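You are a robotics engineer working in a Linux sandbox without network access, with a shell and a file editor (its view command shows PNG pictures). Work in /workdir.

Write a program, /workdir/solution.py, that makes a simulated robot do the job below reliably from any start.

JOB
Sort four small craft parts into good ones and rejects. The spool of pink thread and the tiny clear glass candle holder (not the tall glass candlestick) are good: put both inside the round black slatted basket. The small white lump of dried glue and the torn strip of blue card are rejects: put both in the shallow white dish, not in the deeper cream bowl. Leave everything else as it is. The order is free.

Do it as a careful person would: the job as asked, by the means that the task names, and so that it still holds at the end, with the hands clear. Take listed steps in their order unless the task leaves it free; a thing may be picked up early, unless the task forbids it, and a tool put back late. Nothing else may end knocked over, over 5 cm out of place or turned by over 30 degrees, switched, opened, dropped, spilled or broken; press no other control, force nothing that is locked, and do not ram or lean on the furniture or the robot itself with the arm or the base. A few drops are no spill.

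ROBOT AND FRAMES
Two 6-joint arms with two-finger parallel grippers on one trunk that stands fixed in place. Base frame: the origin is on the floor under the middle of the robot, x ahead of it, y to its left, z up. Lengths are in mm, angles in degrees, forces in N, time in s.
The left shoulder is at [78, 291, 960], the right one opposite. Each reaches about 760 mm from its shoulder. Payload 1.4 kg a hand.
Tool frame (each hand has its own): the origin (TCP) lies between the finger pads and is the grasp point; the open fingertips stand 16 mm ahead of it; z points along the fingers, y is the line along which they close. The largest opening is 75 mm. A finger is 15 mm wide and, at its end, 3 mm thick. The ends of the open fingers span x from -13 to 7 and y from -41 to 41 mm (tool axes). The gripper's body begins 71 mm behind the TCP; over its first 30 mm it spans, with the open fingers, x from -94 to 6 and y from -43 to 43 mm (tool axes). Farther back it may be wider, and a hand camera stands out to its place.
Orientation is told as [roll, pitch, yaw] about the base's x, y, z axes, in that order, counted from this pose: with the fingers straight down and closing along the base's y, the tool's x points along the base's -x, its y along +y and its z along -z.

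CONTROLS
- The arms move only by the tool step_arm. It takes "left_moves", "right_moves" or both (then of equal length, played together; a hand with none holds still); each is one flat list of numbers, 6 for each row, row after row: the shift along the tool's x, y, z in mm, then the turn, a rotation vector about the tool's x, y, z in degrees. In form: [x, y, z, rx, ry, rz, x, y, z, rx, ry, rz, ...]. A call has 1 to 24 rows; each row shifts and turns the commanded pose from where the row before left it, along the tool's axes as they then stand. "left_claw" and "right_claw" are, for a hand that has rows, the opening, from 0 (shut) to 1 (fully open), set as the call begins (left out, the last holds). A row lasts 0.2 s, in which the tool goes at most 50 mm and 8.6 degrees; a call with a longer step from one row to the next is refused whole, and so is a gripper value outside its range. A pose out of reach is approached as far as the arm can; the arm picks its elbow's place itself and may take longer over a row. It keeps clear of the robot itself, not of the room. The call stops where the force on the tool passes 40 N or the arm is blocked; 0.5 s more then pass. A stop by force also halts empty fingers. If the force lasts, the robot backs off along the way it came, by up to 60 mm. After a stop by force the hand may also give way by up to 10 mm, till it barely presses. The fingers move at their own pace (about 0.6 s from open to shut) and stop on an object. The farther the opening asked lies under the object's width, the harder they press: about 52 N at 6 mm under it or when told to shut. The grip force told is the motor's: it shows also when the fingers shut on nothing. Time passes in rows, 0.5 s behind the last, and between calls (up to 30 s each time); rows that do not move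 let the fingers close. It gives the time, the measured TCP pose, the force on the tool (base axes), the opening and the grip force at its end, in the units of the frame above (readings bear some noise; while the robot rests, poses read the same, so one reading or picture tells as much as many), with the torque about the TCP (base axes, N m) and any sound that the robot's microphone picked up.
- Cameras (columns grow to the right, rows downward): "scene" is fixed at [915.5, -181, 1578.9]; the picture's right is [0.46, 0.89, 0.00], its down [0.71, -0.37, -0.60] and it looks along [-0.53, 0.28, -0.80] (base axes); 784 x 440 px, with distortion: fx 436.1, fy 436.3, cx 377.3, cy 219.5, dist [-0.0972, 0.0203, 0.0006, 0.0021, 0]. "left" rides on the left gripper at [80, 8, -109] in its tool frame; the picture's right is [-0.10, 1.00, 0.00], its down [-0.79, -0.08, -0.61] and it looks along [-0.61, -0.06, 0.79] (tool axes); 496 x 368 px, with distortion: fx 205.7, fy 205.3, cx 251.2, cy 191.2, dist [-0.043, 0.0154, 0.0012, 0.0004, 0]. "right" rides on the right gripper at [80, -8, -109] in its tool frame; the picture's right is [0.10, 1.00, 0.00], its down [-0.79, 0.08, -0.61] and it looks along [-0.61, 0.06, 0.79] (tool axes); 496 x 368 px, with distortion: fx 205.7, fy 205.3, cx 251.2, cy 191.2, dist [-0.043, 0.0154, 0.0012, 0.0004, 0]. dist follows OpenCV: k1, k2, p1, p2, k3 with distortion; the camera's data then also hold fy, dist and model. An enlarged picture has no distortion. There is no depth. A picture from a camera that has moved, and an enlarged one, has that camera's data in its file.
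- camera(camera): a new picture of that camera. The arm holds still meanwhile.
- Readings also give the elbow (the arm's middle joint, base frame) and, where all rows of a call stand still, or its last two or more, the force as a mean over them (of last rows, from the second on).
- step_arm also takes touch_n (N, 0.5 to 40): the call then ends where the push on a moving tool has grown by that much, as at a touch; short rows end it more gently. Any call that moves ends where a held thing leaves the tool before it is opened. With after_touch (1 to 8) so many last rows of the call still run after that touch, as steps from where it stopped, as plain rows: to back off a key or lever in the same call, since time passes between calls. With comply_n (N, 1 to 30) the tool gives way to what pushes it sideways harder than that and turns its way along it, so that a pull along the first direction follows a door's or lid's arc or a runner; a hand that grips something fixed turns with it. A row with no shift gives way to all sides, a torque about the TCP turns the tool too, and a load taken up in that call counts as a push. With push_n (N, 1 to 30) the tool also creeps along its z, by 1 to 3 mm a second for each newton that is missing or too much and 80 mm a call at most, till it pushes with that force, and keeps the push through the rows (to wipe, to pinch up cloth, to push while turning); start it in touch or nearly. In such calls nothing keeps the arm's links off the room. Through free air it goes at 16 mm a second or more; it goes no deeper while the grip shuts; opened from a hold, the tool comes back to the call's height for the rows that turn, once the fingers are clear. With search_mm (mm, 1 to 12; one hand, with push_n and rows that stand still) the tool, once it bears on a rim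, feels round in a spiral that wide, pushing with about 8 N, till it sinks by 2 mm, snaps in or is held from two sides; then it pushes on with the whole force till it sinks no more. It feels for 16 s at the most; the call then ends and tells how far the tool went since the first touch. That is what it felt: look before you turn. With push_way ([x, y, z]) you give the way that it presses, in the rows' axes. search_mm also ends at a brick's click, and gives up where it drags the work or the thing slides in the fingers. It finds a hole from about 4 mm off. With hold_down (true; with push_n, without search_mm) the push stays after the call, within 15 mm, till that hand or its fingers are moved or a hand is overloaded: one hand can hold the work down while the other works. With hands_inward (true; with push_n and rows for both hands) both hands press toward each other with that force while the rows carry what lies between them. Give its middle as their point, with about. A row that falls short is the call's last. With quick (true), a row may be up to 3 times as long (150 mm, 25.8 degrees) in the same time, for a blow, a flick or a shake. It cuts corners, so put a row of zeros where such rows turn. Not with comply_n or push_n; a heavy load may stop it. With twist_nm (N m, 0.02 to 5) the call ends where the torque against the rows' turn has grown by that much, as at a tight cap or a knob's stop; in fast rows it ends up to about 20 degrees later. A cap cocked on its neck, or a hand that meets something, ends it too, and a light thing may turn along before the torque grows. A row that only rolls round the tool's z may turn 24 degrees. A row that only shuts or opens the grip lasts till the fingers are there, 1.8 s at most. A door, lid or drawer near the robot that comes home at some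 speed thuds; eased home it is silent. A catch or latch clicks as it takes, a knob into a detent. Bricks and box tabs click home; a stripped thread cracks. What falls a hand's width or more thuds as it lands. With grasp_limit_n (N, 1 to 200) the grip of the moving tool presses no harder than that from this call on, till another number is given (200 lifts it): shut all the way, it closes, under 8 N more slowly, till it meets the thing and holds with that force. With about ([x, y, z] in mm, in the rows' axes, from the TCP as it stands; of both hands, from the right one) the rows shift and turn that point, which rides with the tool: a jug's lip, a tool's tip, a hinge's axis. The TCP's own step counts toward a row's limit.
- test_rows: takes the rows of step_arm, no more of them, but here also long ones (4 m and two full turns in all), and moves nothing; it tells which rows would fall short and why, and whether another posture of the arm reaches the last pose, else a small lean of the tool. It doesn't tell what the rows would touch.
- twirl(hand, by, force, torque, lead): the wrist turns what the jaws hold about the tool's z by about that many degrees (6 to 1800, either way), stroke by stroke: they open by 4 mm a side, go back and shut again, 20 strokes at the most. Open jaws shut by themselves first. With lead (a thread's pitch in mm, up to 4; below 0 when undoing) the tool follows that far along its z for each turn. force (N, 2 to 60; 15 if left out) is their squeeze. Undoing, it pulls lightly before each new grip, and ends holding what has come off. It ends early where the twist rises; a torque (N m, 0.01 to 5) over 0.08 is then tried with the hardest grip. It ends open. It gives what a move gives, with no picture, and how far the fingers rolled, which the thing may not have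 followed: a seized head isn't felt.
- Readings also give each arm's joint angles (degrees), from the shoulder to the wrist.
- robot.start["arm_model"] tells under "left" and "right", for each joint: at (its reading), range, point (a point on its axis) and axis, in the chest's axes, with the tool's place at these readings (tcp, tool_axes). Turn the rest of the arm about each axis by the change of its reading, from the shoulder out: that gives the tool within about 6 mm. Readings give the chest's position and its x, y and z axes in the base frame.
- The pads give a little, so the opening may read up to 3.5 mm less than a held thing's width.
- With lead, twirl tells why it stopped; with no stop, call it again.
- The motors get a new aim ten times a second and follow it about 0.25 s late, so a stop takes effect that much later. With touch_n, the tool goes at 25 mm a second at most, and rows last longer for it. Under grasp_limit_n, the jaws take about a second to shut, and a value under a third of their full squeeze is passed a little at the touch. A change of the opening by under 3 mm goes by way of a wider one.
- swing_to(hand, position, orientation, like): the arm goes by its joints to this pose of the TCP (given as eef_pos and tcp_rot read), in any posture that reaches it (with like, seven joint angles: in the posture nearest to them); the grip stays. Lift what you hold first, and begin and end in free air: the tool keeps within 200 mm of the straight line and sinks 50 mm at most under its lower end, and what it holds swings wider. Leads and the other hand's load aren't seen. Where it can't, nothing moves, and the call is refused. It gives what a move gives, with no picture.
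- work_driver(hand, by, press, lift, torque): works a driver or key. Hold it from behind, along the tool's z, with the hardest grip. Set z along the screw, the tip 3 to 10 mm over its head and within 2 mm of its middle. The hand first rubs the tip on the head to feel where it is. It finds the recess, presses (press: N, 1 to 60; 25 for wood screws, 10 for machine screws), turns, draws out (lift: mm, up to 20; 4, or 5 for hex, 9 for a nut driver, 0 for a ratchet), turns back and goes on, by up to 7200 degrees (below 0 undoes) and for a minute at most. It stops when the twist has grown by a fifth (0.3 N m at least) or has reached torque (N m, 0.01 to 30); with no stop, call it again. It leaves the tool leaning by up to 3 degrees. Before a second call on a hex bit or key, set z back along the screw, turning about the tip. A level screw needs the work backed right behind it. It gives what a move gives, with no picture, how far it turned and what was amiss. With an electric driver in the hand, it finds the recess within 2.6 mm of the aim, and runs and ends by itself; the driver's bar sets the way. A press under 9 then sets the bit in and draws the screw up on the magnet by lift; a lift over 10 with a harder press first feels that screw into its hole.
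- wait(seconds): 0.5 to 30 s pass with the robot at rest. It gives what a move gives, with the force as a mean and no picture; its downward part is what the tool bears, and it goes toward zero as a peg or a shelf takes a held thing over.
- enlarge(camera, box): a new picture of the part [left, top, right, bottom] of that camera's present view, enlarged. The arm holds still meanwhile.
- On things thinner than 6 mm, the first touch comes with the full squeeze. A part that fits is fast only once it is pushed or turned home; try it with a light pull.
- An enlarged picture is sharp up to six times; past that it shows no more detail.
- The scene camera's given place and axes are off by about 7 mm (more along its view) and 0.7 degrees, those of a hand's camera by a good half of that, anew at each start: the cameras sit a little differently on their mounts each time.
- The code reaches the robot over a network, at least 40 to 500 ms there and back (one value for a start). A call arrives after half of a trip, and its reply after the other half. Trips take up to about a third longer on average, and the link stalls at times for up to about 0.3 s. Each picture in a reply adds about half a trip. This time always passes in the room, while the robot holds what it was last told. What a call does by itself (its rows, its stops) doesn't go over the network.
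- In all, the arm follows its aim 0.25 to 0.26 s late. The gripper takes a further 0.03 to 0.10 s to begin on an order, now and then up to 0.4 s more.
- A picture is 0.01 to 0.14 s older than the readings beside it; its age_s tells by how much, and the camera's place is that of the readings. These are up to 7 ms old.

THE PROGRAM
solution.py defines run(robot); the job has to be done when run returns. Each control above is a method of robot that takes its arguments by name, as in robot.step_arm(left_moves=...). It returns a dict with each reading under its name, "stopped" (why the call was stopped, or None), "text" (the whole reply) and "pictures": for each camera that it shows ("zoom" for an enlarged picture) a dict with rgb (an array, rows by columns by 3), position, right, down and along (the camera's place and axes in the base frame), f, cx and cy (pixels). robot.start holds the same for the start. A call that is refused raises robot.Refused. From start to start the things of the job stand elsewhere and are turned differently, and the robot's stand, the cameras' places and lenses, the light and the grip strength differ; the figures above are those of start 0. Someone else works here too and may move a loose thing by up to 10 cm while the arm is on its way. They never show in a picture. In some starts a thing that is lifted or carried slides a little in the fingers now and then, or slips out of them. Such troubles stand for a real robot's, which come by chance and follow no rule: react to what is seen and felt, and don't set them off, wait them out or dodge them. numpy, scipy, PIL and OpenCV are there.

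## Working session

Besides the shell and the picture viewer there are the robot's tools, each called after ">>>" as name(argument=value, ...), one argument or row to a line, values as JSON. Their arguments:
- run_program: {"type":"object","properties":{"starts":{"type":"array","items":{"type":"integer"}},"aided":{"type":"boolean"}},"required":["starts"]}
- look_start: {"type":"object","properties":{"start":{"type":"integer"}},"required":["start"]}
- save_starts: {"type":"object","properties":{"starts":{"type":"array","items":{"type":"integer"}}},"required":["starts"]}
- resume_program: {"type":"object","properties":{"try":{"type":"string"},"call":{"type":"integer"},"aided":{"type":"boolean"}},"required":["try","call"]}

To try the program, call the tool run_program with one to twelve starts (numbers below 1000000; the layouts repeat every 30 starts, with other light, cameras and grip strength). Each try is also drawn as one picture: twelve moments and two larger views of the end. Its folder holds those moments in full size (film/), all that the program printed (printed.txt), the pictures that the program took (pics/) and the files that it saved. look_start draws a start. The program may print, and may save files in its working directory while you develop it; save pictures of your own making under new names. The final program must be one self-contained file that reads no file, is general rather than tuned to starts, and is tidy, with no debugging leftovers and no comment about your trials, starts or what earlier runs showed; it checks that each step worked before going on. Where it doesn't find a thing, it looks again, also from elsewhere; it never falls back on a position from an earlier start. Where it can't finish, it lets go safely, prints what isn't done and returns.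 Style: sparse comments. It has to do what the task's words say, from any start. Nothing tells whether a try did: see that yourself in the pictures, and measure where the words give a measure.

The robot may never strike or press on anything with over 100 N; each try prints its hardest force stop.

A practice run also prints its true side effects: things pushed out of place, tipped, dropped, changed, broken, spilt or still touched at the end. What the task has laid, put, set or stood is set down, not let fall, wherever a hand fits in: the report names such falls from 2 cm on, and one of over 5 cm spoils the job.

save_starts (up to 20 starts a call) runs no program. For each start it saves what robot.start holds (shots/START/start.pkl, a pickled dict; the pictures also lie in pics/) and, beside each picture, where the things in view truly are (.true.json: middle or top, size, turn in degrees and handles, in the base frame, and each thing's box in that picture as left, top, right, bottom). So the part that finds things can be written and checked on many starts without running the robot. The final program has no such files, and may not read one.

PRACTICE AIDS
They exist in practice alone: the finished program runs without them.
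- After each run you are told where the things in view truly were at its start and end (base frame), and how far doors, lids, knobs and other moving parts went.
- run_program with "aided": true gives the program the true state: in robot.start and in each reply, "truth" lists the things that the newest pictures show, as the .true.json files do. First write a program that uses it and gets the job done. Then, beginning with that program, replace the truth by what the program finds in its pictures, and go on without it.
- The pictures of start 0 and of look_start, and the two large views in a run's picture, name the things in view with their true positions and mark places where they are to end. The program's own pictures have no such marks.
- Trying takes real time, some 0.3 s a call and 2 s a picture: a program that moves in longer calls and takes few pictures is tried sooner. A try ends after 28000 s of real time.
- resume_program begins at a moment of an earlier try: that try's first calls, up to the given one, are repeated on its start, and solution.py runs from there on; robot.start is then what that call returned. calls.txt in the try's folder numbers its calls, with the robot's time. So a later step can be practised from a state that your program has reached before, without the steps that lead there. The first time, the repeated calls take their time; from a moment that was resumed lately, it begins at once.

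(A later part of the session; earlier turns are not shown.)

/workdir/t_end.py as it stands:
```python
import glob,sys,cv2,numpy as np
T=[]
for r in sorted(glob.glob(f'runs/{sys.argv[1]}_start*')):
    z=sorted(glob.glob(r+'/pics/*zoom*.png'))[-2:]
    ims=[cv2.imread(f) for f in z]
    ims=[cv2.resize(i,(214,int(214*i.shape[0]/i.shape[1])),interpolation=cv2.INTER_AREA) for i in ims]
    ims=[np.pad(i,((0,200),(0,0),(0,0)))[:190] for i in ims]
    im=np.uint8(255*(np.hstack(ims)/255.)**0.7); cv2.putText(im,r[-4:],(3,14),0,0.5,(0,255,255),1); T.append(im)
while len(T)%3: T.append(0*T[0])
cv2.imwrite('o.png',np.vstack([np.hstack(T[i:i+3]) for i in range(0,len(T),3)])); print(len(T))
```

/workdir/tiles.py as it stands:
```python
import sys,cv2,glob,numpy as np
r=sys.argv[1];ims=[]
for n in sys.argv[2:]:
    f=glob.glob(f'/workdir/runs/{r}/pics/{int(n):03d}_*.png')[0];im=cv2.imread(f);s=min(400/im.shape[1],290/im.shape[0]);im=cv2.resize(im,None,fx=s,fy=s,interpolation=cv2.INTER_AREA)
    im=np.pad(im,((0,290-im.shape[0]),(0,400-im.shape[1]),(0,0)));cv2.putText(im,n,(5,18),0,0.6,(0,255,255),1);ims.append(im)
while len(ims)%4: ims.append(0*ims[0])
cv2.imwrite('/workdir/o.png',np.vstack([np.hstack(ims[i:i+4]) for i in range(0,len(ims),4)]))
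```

>>> run_program(
  starts=[5030,5031,5032,5033,5034,5035,5036,5037,5038,5039,5040,5041],
)

```text
start 5030: the program ran to its end; ended at 258 s after 152 calls; force stops 0; side effects: none; picture: runs/074_start5030/film.png
truly, at the start (base frame, mm): thread spool middle [590.0, -39.0, 771.0], turned -83.0 degrees; round slatted basket middle [693.0, -113.0, 788.0], turned 41.0 degrees; small glass candle holder middle [470.0, 45.0, 764.0], turned -57.0 degrees; dried glue wad middle [274.0, 84.0, 756.0], turned -86.0 degrees; trinket dish middle [546.0, 115.0, 762.0], turned -45.0 degrees; torn card scrap middle [476.0, -73.0, 759.0], turned -111.0 degrees; ring light middle [549.0, 286.0, 955.0], turned -45.0 degrees; ring light key middle [528.0, 274.0, 772.0], slid to -0.0 (shut 0.0, open 2.0); eraser middle [589.0, -196.0, 756.0], turned -45.0 degrees
truly, at the end (base frame, mm): thread spool middle [670.0, -121.0, 775.0], turned -71.0 degrees; round slatted basket middle [692.0, -114.0, 788.0], turned 42.0 degrees; small glass candle holder middle [727.0, -112.0, 768.0], turned -71.0 degrees; dried glue wad middle [555.0, 98.0, 764.0], turned -72.0 degrees; trinket dish middle [546.0, 115.0, 762.0], turned -45.0 degrees; torn card scrap middle [545.0, 118.0, 767.0], turned -150.0 degrees; glued vase middle [290.0, 613.0, 802.0], turned -45.0 degrees; glue dish middle [176.0, 719.0, 763.0], turned -26.0 degrees; shallow plastic tub middle [309.0, 633.0, 777.0], turned -28.0 degrees; silver glitter jar lid middle [168.0, 834.0, 866.0], turned -45.0 degrees; flat glue brush middle [22.0, 810.0, 756.0], turned -53.0 degrees; silver glitter jar middle [168.0, 834.0, 811.0], turned -45.0 degrees; glue bottle lid middle [95.0, 894.0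, 861.0], turned 105.0 degrees; glue bottle middle [95.0, 894.0, 807.0], turned 105.0 degrees; tall glass candlestick middle [260.0, 861.0, 852.0], turned -35.0 degrees
truly, parts that move: ring light key slides from 0 (shut) to 2 (open) mm: -0 at the start, -0 to -0 on the way, -0 at the end

start 5031: the program ran to its end; ended at 288 s after 154 calls; force stops 0; side effects: none; picture: runs/074_start5031/film.png
truly, at the start (base frame, mm): thread spool middle [661.0, 17.0, 771.0], turned 129.0 degrees; round slatted basket middle [744.0, -93.0, 788.0], turned -135.0 degrees; small glass candle holder middle [441.0, -10.0, 764.0], turned 145.0 degrees; dried glue wad middle [318.0, 147.0, 756.0], turned 169.0 degrees; trinket dish middle [464.0, 101.0, 762.0], turned -132.0 degrees; torn card scrap middle [513.0, -127.0, 759.0], turned -108.0 degrees; ring light middle [549.0, 286.0, 955.0], turned -45.0 degrees; ring light key middle [528.0, 274.0, 772.0], slid to -0.0 (shut 0.0, open 2.0); eraser middle [589.0, -196.0, 756.0], turned -45.0 degrees
truly, at the end (base frame, mm): thread spool middle [762.0, -77.0, 775.0], turned 123.0 degrees; round slatted basket middle [739.0, -97.0, 788.0], turned -133.0 degrees; small glass candle holder middle [745.0, -111.0, 768.0], turned 122.0 degrees; dried glue wad middle [473.0, 116.0, 765.0], turned 146.0 degrees; trinket dish middle [463.0, 100.0, 762.0], turned -132.0 degrees; torn card scrap middle [461.0, 94.0, 770.0], turned 157.0 degrees; glued vase middle [290.0, 613.0, 802.0], turned -45.0 degrees; glue dish middle [176.0, 719.0, 763.0], turned -26.0 degrees; shallow plastic tub middle [309.0, 633.0, 777.0], turned -28.0 degrees; silver glitter jar lid middle [168.0, 834.0, 866.0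], turned -45.0 degrees; flat glue brush middle [22.0, 810.0, 756.0], turned -53.0 degrees; silver glitter jar middle [168.0, 834.0, 811.0], turned -45.0 degrees; glue bottle lid middle [95.0, 894.0, 861.0], turned 105.0 degrees
truly, parts that move: ring light key slides from 0 (shut) to 2 (open) mm: -0 at the start, -0 to -0 on the way, -0 at the end

start 5032: the program ran to its end; ended at 275 s after 154 calls; force stops 0; side effects: thread spool was let fall 3 cm into its place; picture: runs/074_start5032/film.png
truly, at the start (base frame, mm): thread spool middle [641.0, 18.0, 771.0], turned 64.0 degrees; round slatted basket middle [765.0, -33.0, 788.0], turned -45.0 degrees; small glass candle holder middle [651.0, -109.0, 764.0], turned 67.0 degrees; dried glue wad middle [392.0, 60.0, 756.0], turned -11.0 degrees; trinket dish middle [545.0, 69.0, 762.0], turned -31.0 degrees; torn card scrap middle [514.0, -33.0, 759.0], turned -54.0 degrees; ring light middle [620.0, 286.0, 955.0], turned -45.0 degrees; eraser middle [659.0, -196.0, 756.0], turned -45.0 degrees
truly, at the end (base frame, mm): thread spool middle [734.0, -54.0, 768.0], turned 113.0 degrees; round slatted basket middle [762.0, -37.0, 788.0], turned -43.0 degrees; small glass candle holder middle [775.0, -46.0, 768.0], turned 79.0 degrees; dried glue wad middle [533.0, 58.0, 764.0], turned -68.0 degrees; trinket dish middle [545.0, 68.0, 762.0], turned -32.0 degrees; torn card scrap middle [553.0, 75.0, 770.0], turned -51.0 degrees; glue dish middle [246.0, 719.0, 763.0], turned -26.0 degrees; glued vase middle [361.0, 613.0, 802.0], turned -45.0 degrees; flat glue brush middle [93.0, 810.0, 756.0], turned -53.0 degrees; silver glitter jar lid middle [239.0, 834.0, 866.0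], turned -45.0 degrees; shallow plastic tub middle [379.0, 633.0, 777.0], turned -28.0 degrees; silver glitter jar middle [239.0, 834.0, 811.0], turned -45.0 degrees; glue bottle lid middle [166.0, 894.0, 861.0], turned 105.0 degrees; plastic offcut middle [164.0, 851.0, 751.0], turned -38.0 degrees
truly, parts that move: ring light key slides from 0 (shut) to 2 (open) mm: -0 at the start, -0 to -0 on the way, -0 at the end

start 5033: the program ran to its end; ended at 265 s after 176 calls; force stops 0; side effects: none; picture: runs/074_start5033/film.png
truly, at the start (base frame, mm): thread spool middle [618.0, -113.0, 771.0], turned 47.0 degrees; round slatted basket middle [730.0, -69.0, 788.0], turned -45.0 degrees; small glass candle holder middle [601.0, -31.0, 764.0], turned -23.0 degrees; dried glue wad middle [350.0, 32.0, 756.0], turned 104.0 degrees; trinket dish middle [582.0, 80.0, 762.0], turned -45.0 degrees; torn card scrap middle [488.0, -92.0, 759.0], turned 104.0 degrees; ring light middle [585.0, 251.0, 955.0], turned -45.0 degrees; ring light key middle [563.0, 239.0, 772.0], slid to -0.0 (shut 0.0, open 2.0); eraser middle [624.0, -231.0, 756.0], turned -45.0 degrees
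truly, at the end (base frame, mm): thread spool middle [699.0, -91.0, 775.0], turned 78.0 degrees; round slatted basket middle [726.0, -80.0, 788.0], turned -41.0 degrees; small glass candle holder middle [744.0, -76.0, 768.0], turned -9.0 degrees; dried glue wad middle [582.0, 99.0, 766.0], turned 28.0 degrees; trinket dish middle [581.0, 79.0, 762.0], turned -47.0 degrees; torn card scrap middle [591.0, 74.0, 772.0], turned 43.0 degrees; glued vase middle [325.0, 578.0, 802.0], turned -45.0 degrees; glue dish middle [211.0, 684.0, 763.0], turned -26.0 degrees; shallow plastic tub middle [344.0, 598.0, 777.0], turned -28.0 degrees; silver glitter jar lid middle [203.0, 799.0, 866.0], turned -45.0 degrees; flat glue brush middle [57.0, 774.0, 756.0], turned -53.0 degrees; silver glitter jar middle [203.0, 799.0, 811.0], turned -45.0 degrees; glue bottle lid middle [130.0, 858.0, 861.0], turned 105.0 degrees; glue bottle middle [130.0, 858.0, 807.0], turned 105.0 degrees; tall glass candlestick middle [296.0, 825.0, 852.0], turned -35.0 degrees
truly, parts that move: ring light key slides from 0 (shut) to 2 (open) mm: -0 at the start, -0 to -0 on the way, -0 at the end

start 5034: the program ran to its end; ended at 267 s after 151 calls; force stops 0; side effects: small glass candle holder was let fall 4 cm into its place; picture: runs/074_start5034/film.png
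truly, at the start (base frame, mm): thread spool middle [682.0, 11.0, 771.0], turned -100.0 degrees; round slatted basket middle [793.0, -120.0, 788.0], turned 146.0 degrees; small glass candle holder middle [453.0, 50.0, 764.0], turned -142.0 degrees; dried glue wad middle [428.0, 150.0, 756.0], turned -149.0 degrees; trinket dish middle [617.0, 115.0, 762.0], turned -45.0 degrees; torn card scrap middle [595.0, -65.0, 759.0], turned 15.0 degrees; ring light middle [620.0, 286.0, 955.0], turned -45.0 degrees; ring light key middle [599.0, 274.0, 772.0], slid to -0.0 (shut 0.0, open 2.0)
truly, at the end (base frame, mm): thread spool middle [751.0, -127.0, 768.0], turned -168.0 degrees; round slatted basket middle [792.0, -121.0, 788.0], turned 145.0 degrees; small glass candle holder middle [800.0, -128.0, 768.0], turned -168.0 degrees; dried glue wad middle [621.0, 92.0, 765.0], turned -97.0 degrees; trinket dish middle [617.0, 115.0, 762.0], turned -45.0 degrees; torn card scrap middle [615.0, 119.0, 770.0], turned 33.0 degrees; glue dish middle [247.0, 719.0, 763.0], turned -26.0 degrees; glued vase middle [361.0, 613.0, 802.0], turned -45.0 degrees; flat glue brush middle [93.0, 810.0, 756.0], turned -53.0 degrees; silver glitter jar lid middle [239.0, 834.0, 866.0], turned -45.0 degrees; shallow plastic tub middle [380.0, 633.0, 777.0], turned -28.0 degrees; silver glitter jar middle [239.0, 834.0, 811.0], turned -45.0 degrees; glue bottle lid middle [166.0, 894.0, 861.0], turned 105.0 degrees
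truly, parts that move: ring light key slides from 0 (shut) to 2 (open) mm: -0 at the start, -0 to -0 on the way, -0 at the end

start 5035: the program ran to its end; ended at 259 s after 154 calls; force stops 0; side effects: none; picture: runs/074_start5035/film.png
truly, at the start (base frame, mm): thread spool middle [485.0, -151.0, 771.0], turned 163.0 degrees; round slatted basket middle [728.0, -111.0, 788.0], turned 152.0 degrees; small glass candle holder middle [630.0, 45.0, 764.0], turned 44.0 degrees; dried glue wad middle [441.0, 20.0, 756.0], turned -41.0 degrees; trinket dish middle [546.0, 115.0, 762.0], turned -45.0 degrees; torn card scrap middle [574.0, 3.0, 759.0], turned -136.0 degrees; ring light middle [549.0, 286.0, 955.0], turned -45.0 degrees; eraser middle [589.0, -196.0, 756.0], turned -45.0 degrees; ring light key middle [528.0, 274.0, 772.0], slid to -0.0 (shut 0.0, open 2.0)
truly, at the end (base frame, mm): thread spool middle [698.0, -126.0, 775.0], turned 160.0 degrees; round slatted basket middle [725.0, -115.0, 788.0], turned 154.0 degrees; small glass candle holder middle [741.0, -105.0, 768.0], turned 21.0 degrees; dried glue wad middle [528.0, 126.0, 765.0], turned -62.0 degrees; trinket dish middle [546.0, 115.0, 762.0], turned -45.0 degrees; torn card scrap middle [551.0, 109.0, 770.0], turned -144.0 degrees; glued vase middle [290.0, 613.0, 802.0], turned -45.0 degrees; glue dish middle [176.0, 719.0, 763.0], turned -26.0 degrees; shallow plastic tub middle [309.0, 633.0, 777.0], turned -28.0 degrees; flat glue brush middle [22.0, 810.0, 756.0], turned -53.0 degrees
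truly, parts that move: ring light key slides from 0 (shut) to 2 (open) mm: -0 at the start, -0 to -0 on the way, -0 at the end

start 5036: the program ran to its end; ended at 327 s after 179 calls; force stops 0; side effects: none; picture: runs/074_start5036/film.png
truly, at the start (base frame, mm): thread spool middle [529.0, -184.0, 771.0], turned 158.0 degrees; round slatted basket middle [730.0, -150.0, 788.0], turned -126.0 degrees; small glass candle holder middle [454.0, 20.0, 764.0], turned -113.0 degrees; dried glue wad middle [441.0, 86.0, 756.0], turned -140.0 degrees; trinket dish middle [595.0, 53.0, 762.0], turned -20.0 degrees; torn card scrap middle [414.0, -19.0, 759.0], turned -49.0 degrees; ring light middle [585.0, 251.0, 955.0], turned -45.0 degrees; ring light key middle [563.0, 239.0, 772.0], slid to -0.0 (shut 0.0, open 2.0)
truly, at the end (base frame, mm): thread spool middle [718.0, -156.0, 775.0], turned 159.0 degrees; round slatted basket middle [730.0, -150.0, 788.0], turned -126.0 degrees; small glass candle holder middle [762.0, -139.0, 769.0], turned -167.0 degrees; dried glue wad middle [585.0, 51.0, 771.0], turned -98.0 degrees; trinket dish middle [595.0, 53.0, 762.0], turned -20.0 degrees; torn card scrap middle [606.0, 58.0, 770.0], turned -65.0 degrees; glue dish middle [211.0, 684.0, 763.0], turned -26.0 degrees; glued vase middle [325.0, 578.0, 802.0], turned -45.0 degrees; silver glitter jar lid middle [203.0, 799.0, 866.0], turned -45.0 degrees; shallow plastic tub middle [344.0, 598.0, 777.0], turned -28.0 degrees; flat glue brush middle [57.0, 774.0, 756.0], turned -53.0 degrees; silver glitter jar middle [203.0, 799.0, 811.0], turned -45.0 degrees; glue bottle lid middle [130.0, 858.0, 861.0], turned 105.0 degrees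; glue bottle middle [130.0, 858.0, 807.0], turned 105.0 degrees; tall glass candlestick middle [296.0, 825.0, 852.0], turned -35.0 degrees
truly, parts that move: ring light key slides from 0 (shut) to 2 (open) mm: -0 at the start, -0 to -0 on the way, -0 at the end

start 5037: the program ran to its end; ended at 342 s after 205 calls; force stops 0; side effects: none; picture: runs/074_start5037/film.png
truly, at the start (base frame, mm): thread spool middle [649.0, -148.0, 771.0], turned 67.0 degrees; round slatted basket middle [730.0, -69.0, 788.0], turned -45.0 degrees; small glass candle holder middle [440.0, -96.0, 764.0], turned 57.0 degrees; dried glue wad middle [408.0, 5.0, 756.0], turned -69.0 degrees; trinket dish middle [590.0, 60.0, 762.0], turned 32.0 degrees; torn card scrap middle [506.0, -123.0, 759.0], turned -42.0 degrees; ring light middle [585.0, 251.0, 955.0], turned -45.0 degrees; ring light key middle [563.0, 239.0, 772.0], slid to -0.0 (shut 0.0, open 2.0); eraser middle [624.0, -231.0, 756.0], turned -45.0 degrees
truly, at the end (base frame, mm): thread spool middle [695.0, -78.0, 775.0], turned 63.0 degrees; round slatted basket middle [721.0, -68.0, 788.0], turned -45.0 degrees; small glass candle holder middle [739.0, -57.0, 768.0], turned 42.0 degrees; dried glue wad middle [592.0, 60.0, 764.0], turned -80.0 degrees; trinket dish middle [590.0, 60.0, 762.0], turned 32.0 degrees; torn card scrap middle [578.0, 36.0, 776.0], turned 118.0 degrees; glue dish middle [211.0, 684.0, 763.0], turned -26.0 degrees; glued vase middle [325.0, 578.0, 802.0], turned -45.0 degrees; flat glue brush middle [57.0, 774.0, 756.0], turned -53.0 degrees; shallow plastic tub middle [344.0, 598.0, 777.0], turned -28.0 degrees; silver glitter jar middle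 [203.0, 799.0, 811.0], turned -45.0 degrees
truly, parts that move: ring light key slides from 0 (shut) to 2 (open) mm: -0 at the start, -0 to -0 on the way, -0 at the end

start 5038: the program ran to its end; ended at 294 s after 167 calls; force stops 0; side effects: small glass candle holder was let fall 3 cm into its place; picture: runs/074_start5038/film.png
truly, at the start (base frame, mm): thread spool middle [574.0, -119.0, 771.0], turned 121.0 degrees; round slatted basket middle [765.0, -33.0, 788.0], turned -45.0 degrees; small glass candle holder middle [649.0, -120.0, 764.0], turned -139.0 degrees; dried glue wad middle [505.0, -78.0, 756.0], turned -38.0 degrees; trinket dish middle [632.0, 88.0, 762.0], turned 35.0 degrees; torn card scrap middle [527.0, 28.0, 759.0], turned 42.0 degrees; ring light middle [620.0, 286.0, 955.0], turned -45.0 degrees; eraser middle [659.0, -196.0, 756.0], turned -45.0 degrees
truly, at the end (base frame, mm): thread spool middle [767.0, -10.0, 768.0], turned 116.0 degrees; round slatted basket middle [760.0, -35.0, 788.0], turned -45.0 degrees; small glass candle holder middle [767.0, -44.0, 768.0], turned -121.0 degrees; dried glue wad middle [619.0, 95.0, 764.0], turned -52.0 degrees; trinket dish middle [632.0, 84.0, 762.0], turned 28.0 degrees; torn card scrap middle [636.0, 80.0, 769.0], turned 48.0 degrees; shallow plastic tub middle [379.0, 633.0, 777.0], turned -28.0 degrees
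truly, parts that move: ring light key slides from 0 (shut) to 2 (open) mm: -0 at the start, -0 to -0 on the way, -0 at the end

start 5039: the program ran to its end; ended at 442 s after 230 calls; force stops 0; side effects: thread spool was let fall 3 cm into its place; small glass candle holder was let fall 3 cm into its place; picture: runs/074_start5039/film.png
truly, at the start (base frame, mm): thread spool middle [621.0, -82.0, 771.0], turned -31.0 degrees; round slatted basket middle [803.0, -115.0, 788.0], turned -164.0 degrees; small glass candle holder middle [485.0, 115.0, 764.0], turned -129.0 degrees; dried glue wad middle [363.0, 153.0, 756.0], turned 24.0 degrees; trinket dish middle [597.0, 36.0, 762.0], turned -121.0 degrees; torn card scrap middle [534.0, -57.0, 759.0], turned 149.0 degrees; ring light middle [585.0, 321.0, 955.0], turned -45.0 degrees; eraser middle [624.0, -161.0, 756.0], turned -45.0 degrees; ring light key middle [563.0, 309.0, 772.0], slid to -0.0 (shut 0.0, open 2.0)
truly, at the end (base frame, mm): thread spool middle [805.0, -150.0, 768.0], turned 165.0 degrees; round slatted basket middle [798.0, -120.0, 788.0], turned -161.0 degrees; small glass candle holder middle [793.0, -107.0, 768.0], turned 161.0 degrees; dried glue wad middle [583.0, 44.0, 764.0], turned -58.0 degrees; trinket dish middle [599.0, 33.0, 762.0], turned -120.0 degrees; torn card scrap middle [602.0, 27.0, 769.0], turned -154.0 degrees; glued vase middle [325.0, 648.0, 802.0], turned -45.0 degrees; glue dish middle [211.0, 755.0, 763.0], turned -26.0 degrees; shallow plastic tub middle [344.0, 668.0, 777.0], turned -28.0 degrees; flat glue brush middle [57.0, 845.0, 756.0], turned -53.0 degrees; silver glitter jar lid middle [203.0, 870.0, 866.0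], turned -45.0 degrees; silver glitter jar middle [203.0, 870.0, 811.0], turned -45.0 degrees
truly, parts that move: ring light key slides from 0 (shut) to 2 (open) mm: -0 at the start, -0 to -0 on the way, -0 at the end

start 5040: the program ran to its end; ended at 295 s after 146 calls; force stops 0; side effects: none; picture: runs/074_start5040/film.png
truly, at the start (base frame, mm): thread spool middle [414.0, 54.0, 771.0], turned 78.0 degrees; round slatted basket middle [659.0, 2.0, 788.0], turned -45.0 degrees; small glass candle holder middle [361.0, 30.0, 764.0], turned 104.0 degrees; dried glue wad middle [292.0, 131.0, 756.0], turned -29.0 degrees; trinket dish middle [542.0, 111.0, 762.0], turned -141.0 degrees; torn card scrap middle [452.0, -44.0, 759.0], turned 53.0 degrees; ring light middle [514.0, 321.0, 955.0], turned -45.0 degrees; ring light key middle [493.0, 309.0, 772.0], slid to -0.0 (shut 0.0, open 2.0); eraser middle [553.0, -161.0, 756.0], turned -45.0 degrees; wide glue brush middle [624.0, 175.0, 756.0], turned -41.0 degrees; brush water cup middle [596.0, 401.0, 793.0], turned -45.0 degrees
truly, at the end (base frame, mm): thread spool middle [654.0, -5.0, 775.0], turned 59.0 degrees; round slatted basket middle [659.0, 1.0, 788.0], turned -45.0 degrees; small glass candle holder middle [698.0, 11.0, 768.0], turned 86.0 degrees; dried glue wad middle [521.0, 118.0, 765.0], turned -65.0 degrees; trinket dish middle [542.0, 111.0, 762.0], turned -141.0 degrees; torn card scrap middle [548.0, 107.0, 770.0], turned 42.0 degrees; glued vase middle [255.0, 648.0, 802.0], turned -45.0 degrees; shallow plastic tub middle [274.0, 668.0, 777.0], turned -28.0 degrees; glue dish middle [141.0, 754.0, 763.0], turned -26.0 degrees; silver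 glitter jar lid middle [133.0, 870.0, 866.0], turned -45.0 degrees; flat glue brush middle [-13.0, 845.0, 756.0], turned -53.0 degrees; silver glitter jar middle [133.0, 870.0, 811.0], turned -45.0 degrees
truly, parts that move: ring light key slides from 0 (shut) to 2 (open) mm: -0 at the start, -0 to -0 on the way, -0 at the end

start 5041: the program ran to its end; ended at 266 s after 150 calls; force stops 0; side effects: none; picture: runs/074_start5041/film.png
truly, at the start (base frame, mm): thread spool middle [526.0, -233.0, 771.0], turned 47.0 degrees; round slatted basket middle [695.0, -104.0, 788.0], turned -45.0 degrees; small glass candle holder middle [445.0, -55.0, 764.0], turned -125.0 degrees; dried glue wad middle [429.0, -118.0, 756.0], turned -54.0 degrees; trinket dish middle [567.0, 14.0, 762.0], turned 65.0 degrees; torn card scrap middle [478.0, -165.0, 759.0], turned -8.0 degrees; ring light middle [549.0, 215.0, 955.0], turned -45.0 degrees; ring light key middle [528.0, 203.0, 772.0], slid to -0.0 (shut 0.0, open 2.0)
truly, at the end (base frame, mm): thread spool middle [682.0, -107.0, 775.0], turned 57.0 degrees; round slatted basket middle [695.0, -104.0, 788.0], turned -45.0 degrees; small glass candle holder middle [723.0, -88.0, 768.0], turned -147.0 degrees; dried glue wad middle [555.0, 16.0, 767.0], turned -81.0 degrees; trinket dish middle [567.0, 15.0, 762.0], turned 64.0 degrees; torn card scrap middle [573.0, 9.0, 771.0], turned 35.0 degrees; glue dish middle [176.0, 648.0, 763.0], turned -26.0 degrees; silver glitter jar lid middle [168.0, 764.0, 866.0], turned -45.0 degrees; glued vase middle [290.0, 542.0, 802.0], turned -45.0 degrees; flat glue brush middle [22.0, 739.0, 756.0], turned -53.0 degrees; silver glitter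 jar middle [168.0, 764.0, 811.0], turned -45.0 degrees; shallow plastic tub middle [309.0, 562.0, 777.0], turned -28.0 degrees; plastic offcut middle [93.0, 780.0, 751.0], turned -38.0 degrees; glue bottle middle [95.0, 823.0, 807.0], turned 105.0 degrees; tall glass candlestick middle [260.0, 790.0, 852.0], turned -35.0 degrees
truly, parts that move: ring light key slides from 0 (shut) to 2 (open) mm: -0 at the start, -0 to -0 on the way, -0 at the end
```

```bash
cd /workdir && grep -H . runs/074_*/printed.txt; grep -c "left the tool" runs/074_*/calls.txt | tr '\n' ' '; python3 t_end.py 074; head -5 runs/074_start5037/calls.txt | cut -c1-200
```

```text
runs/074_start5030/calls.txt:0 runs/074_start5031/calls.txt:0 runs/074_start5032/calls.txt:0 runs/074_start5033/calls.txt:0 runs/074_start5034/calls.txt:0 runs/074_start5035/calls.txt:0 runs/074_start5036/calls.txt:0 runs/074_start5037/calls.txt:0 runs/074_start5038/calls.txt:0 runs/074_start5039/calls.txt:0 runs/074_start5040/calls.txt:0 runs/074_start5041/calls.txt:0 12
1 0.2 s camera
2 1.4 s enlarge
3 4.4 s enlarge
4 7.5 s enlarge
5 10.5 s enlarge
```

View /workdir/o.png

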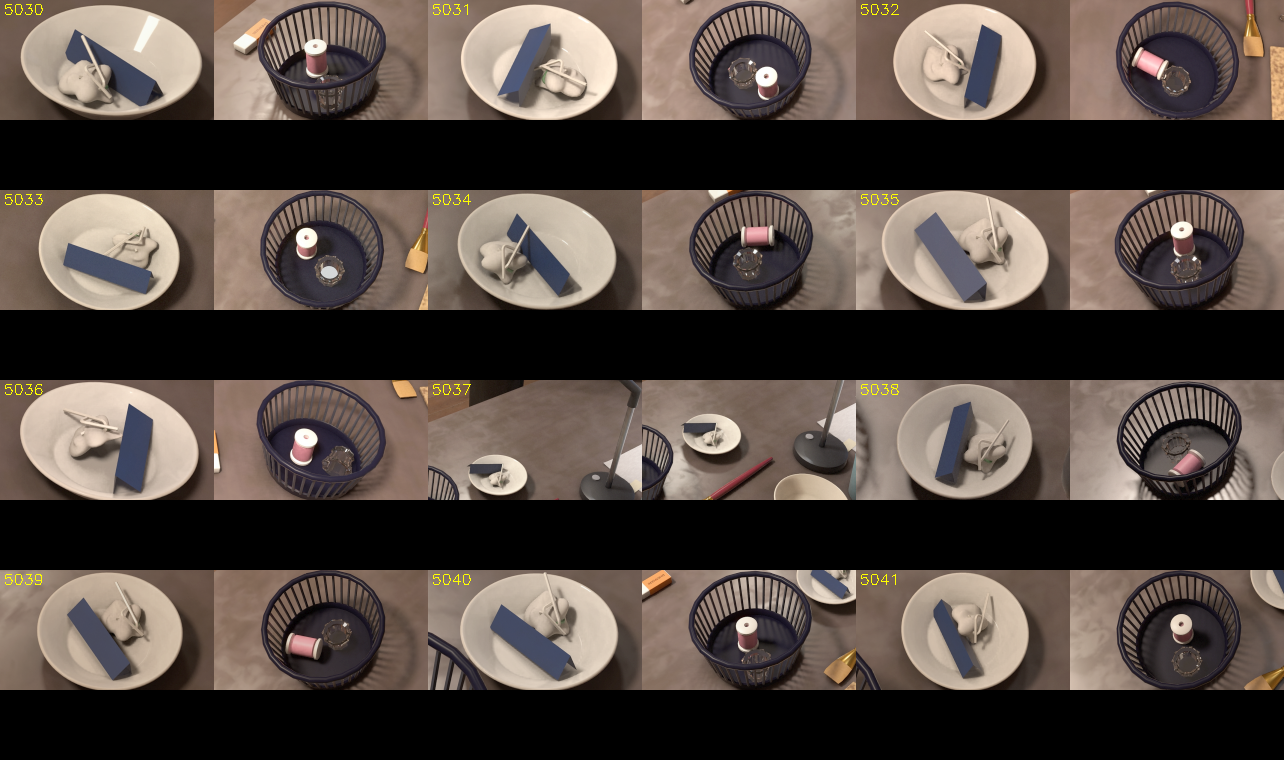

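```bash
cd /workdir && ls runs/074_start5037/pics | grep png | tail -32 | tr '\n' ' '; ls runs/074_start5037/film
```

```text
126_zoom.png 127_zoom.png 128_zoom.png 129_zoom.png 132_right.png 133_zoom.png 137_right.png 138_zoom.png 160_scene.png 161_zoom.png 164_right.png 187_scene.png 188_zoom.png 191_right.png 192_zoom.png 195_right.png 196_zoom.png 207_right.png 212_scene.png 216_scene.png 224_scene.png 225_zoom.png 227_scene.png 228_zoom.png 229_zoom.png 230_zoom.png 231_zoom.png 232_scene.png 233_zoom.png 234_zoom.png 235_zoom.png 236_zoom.png 00_0s.png
01_25s.png
02_58s.png
03_77s.png
04_97s.png
05_115s.png
06_159s.png
07_190s.png
08_234s.png
09_278s.png
10_335s.png
11_342s.png
```

```bash
cd /workdir && python3 tiles.py 074_start5037 125 133 138 161 164 188 225 228 229 230 231 233
```

```text
(no output)
```

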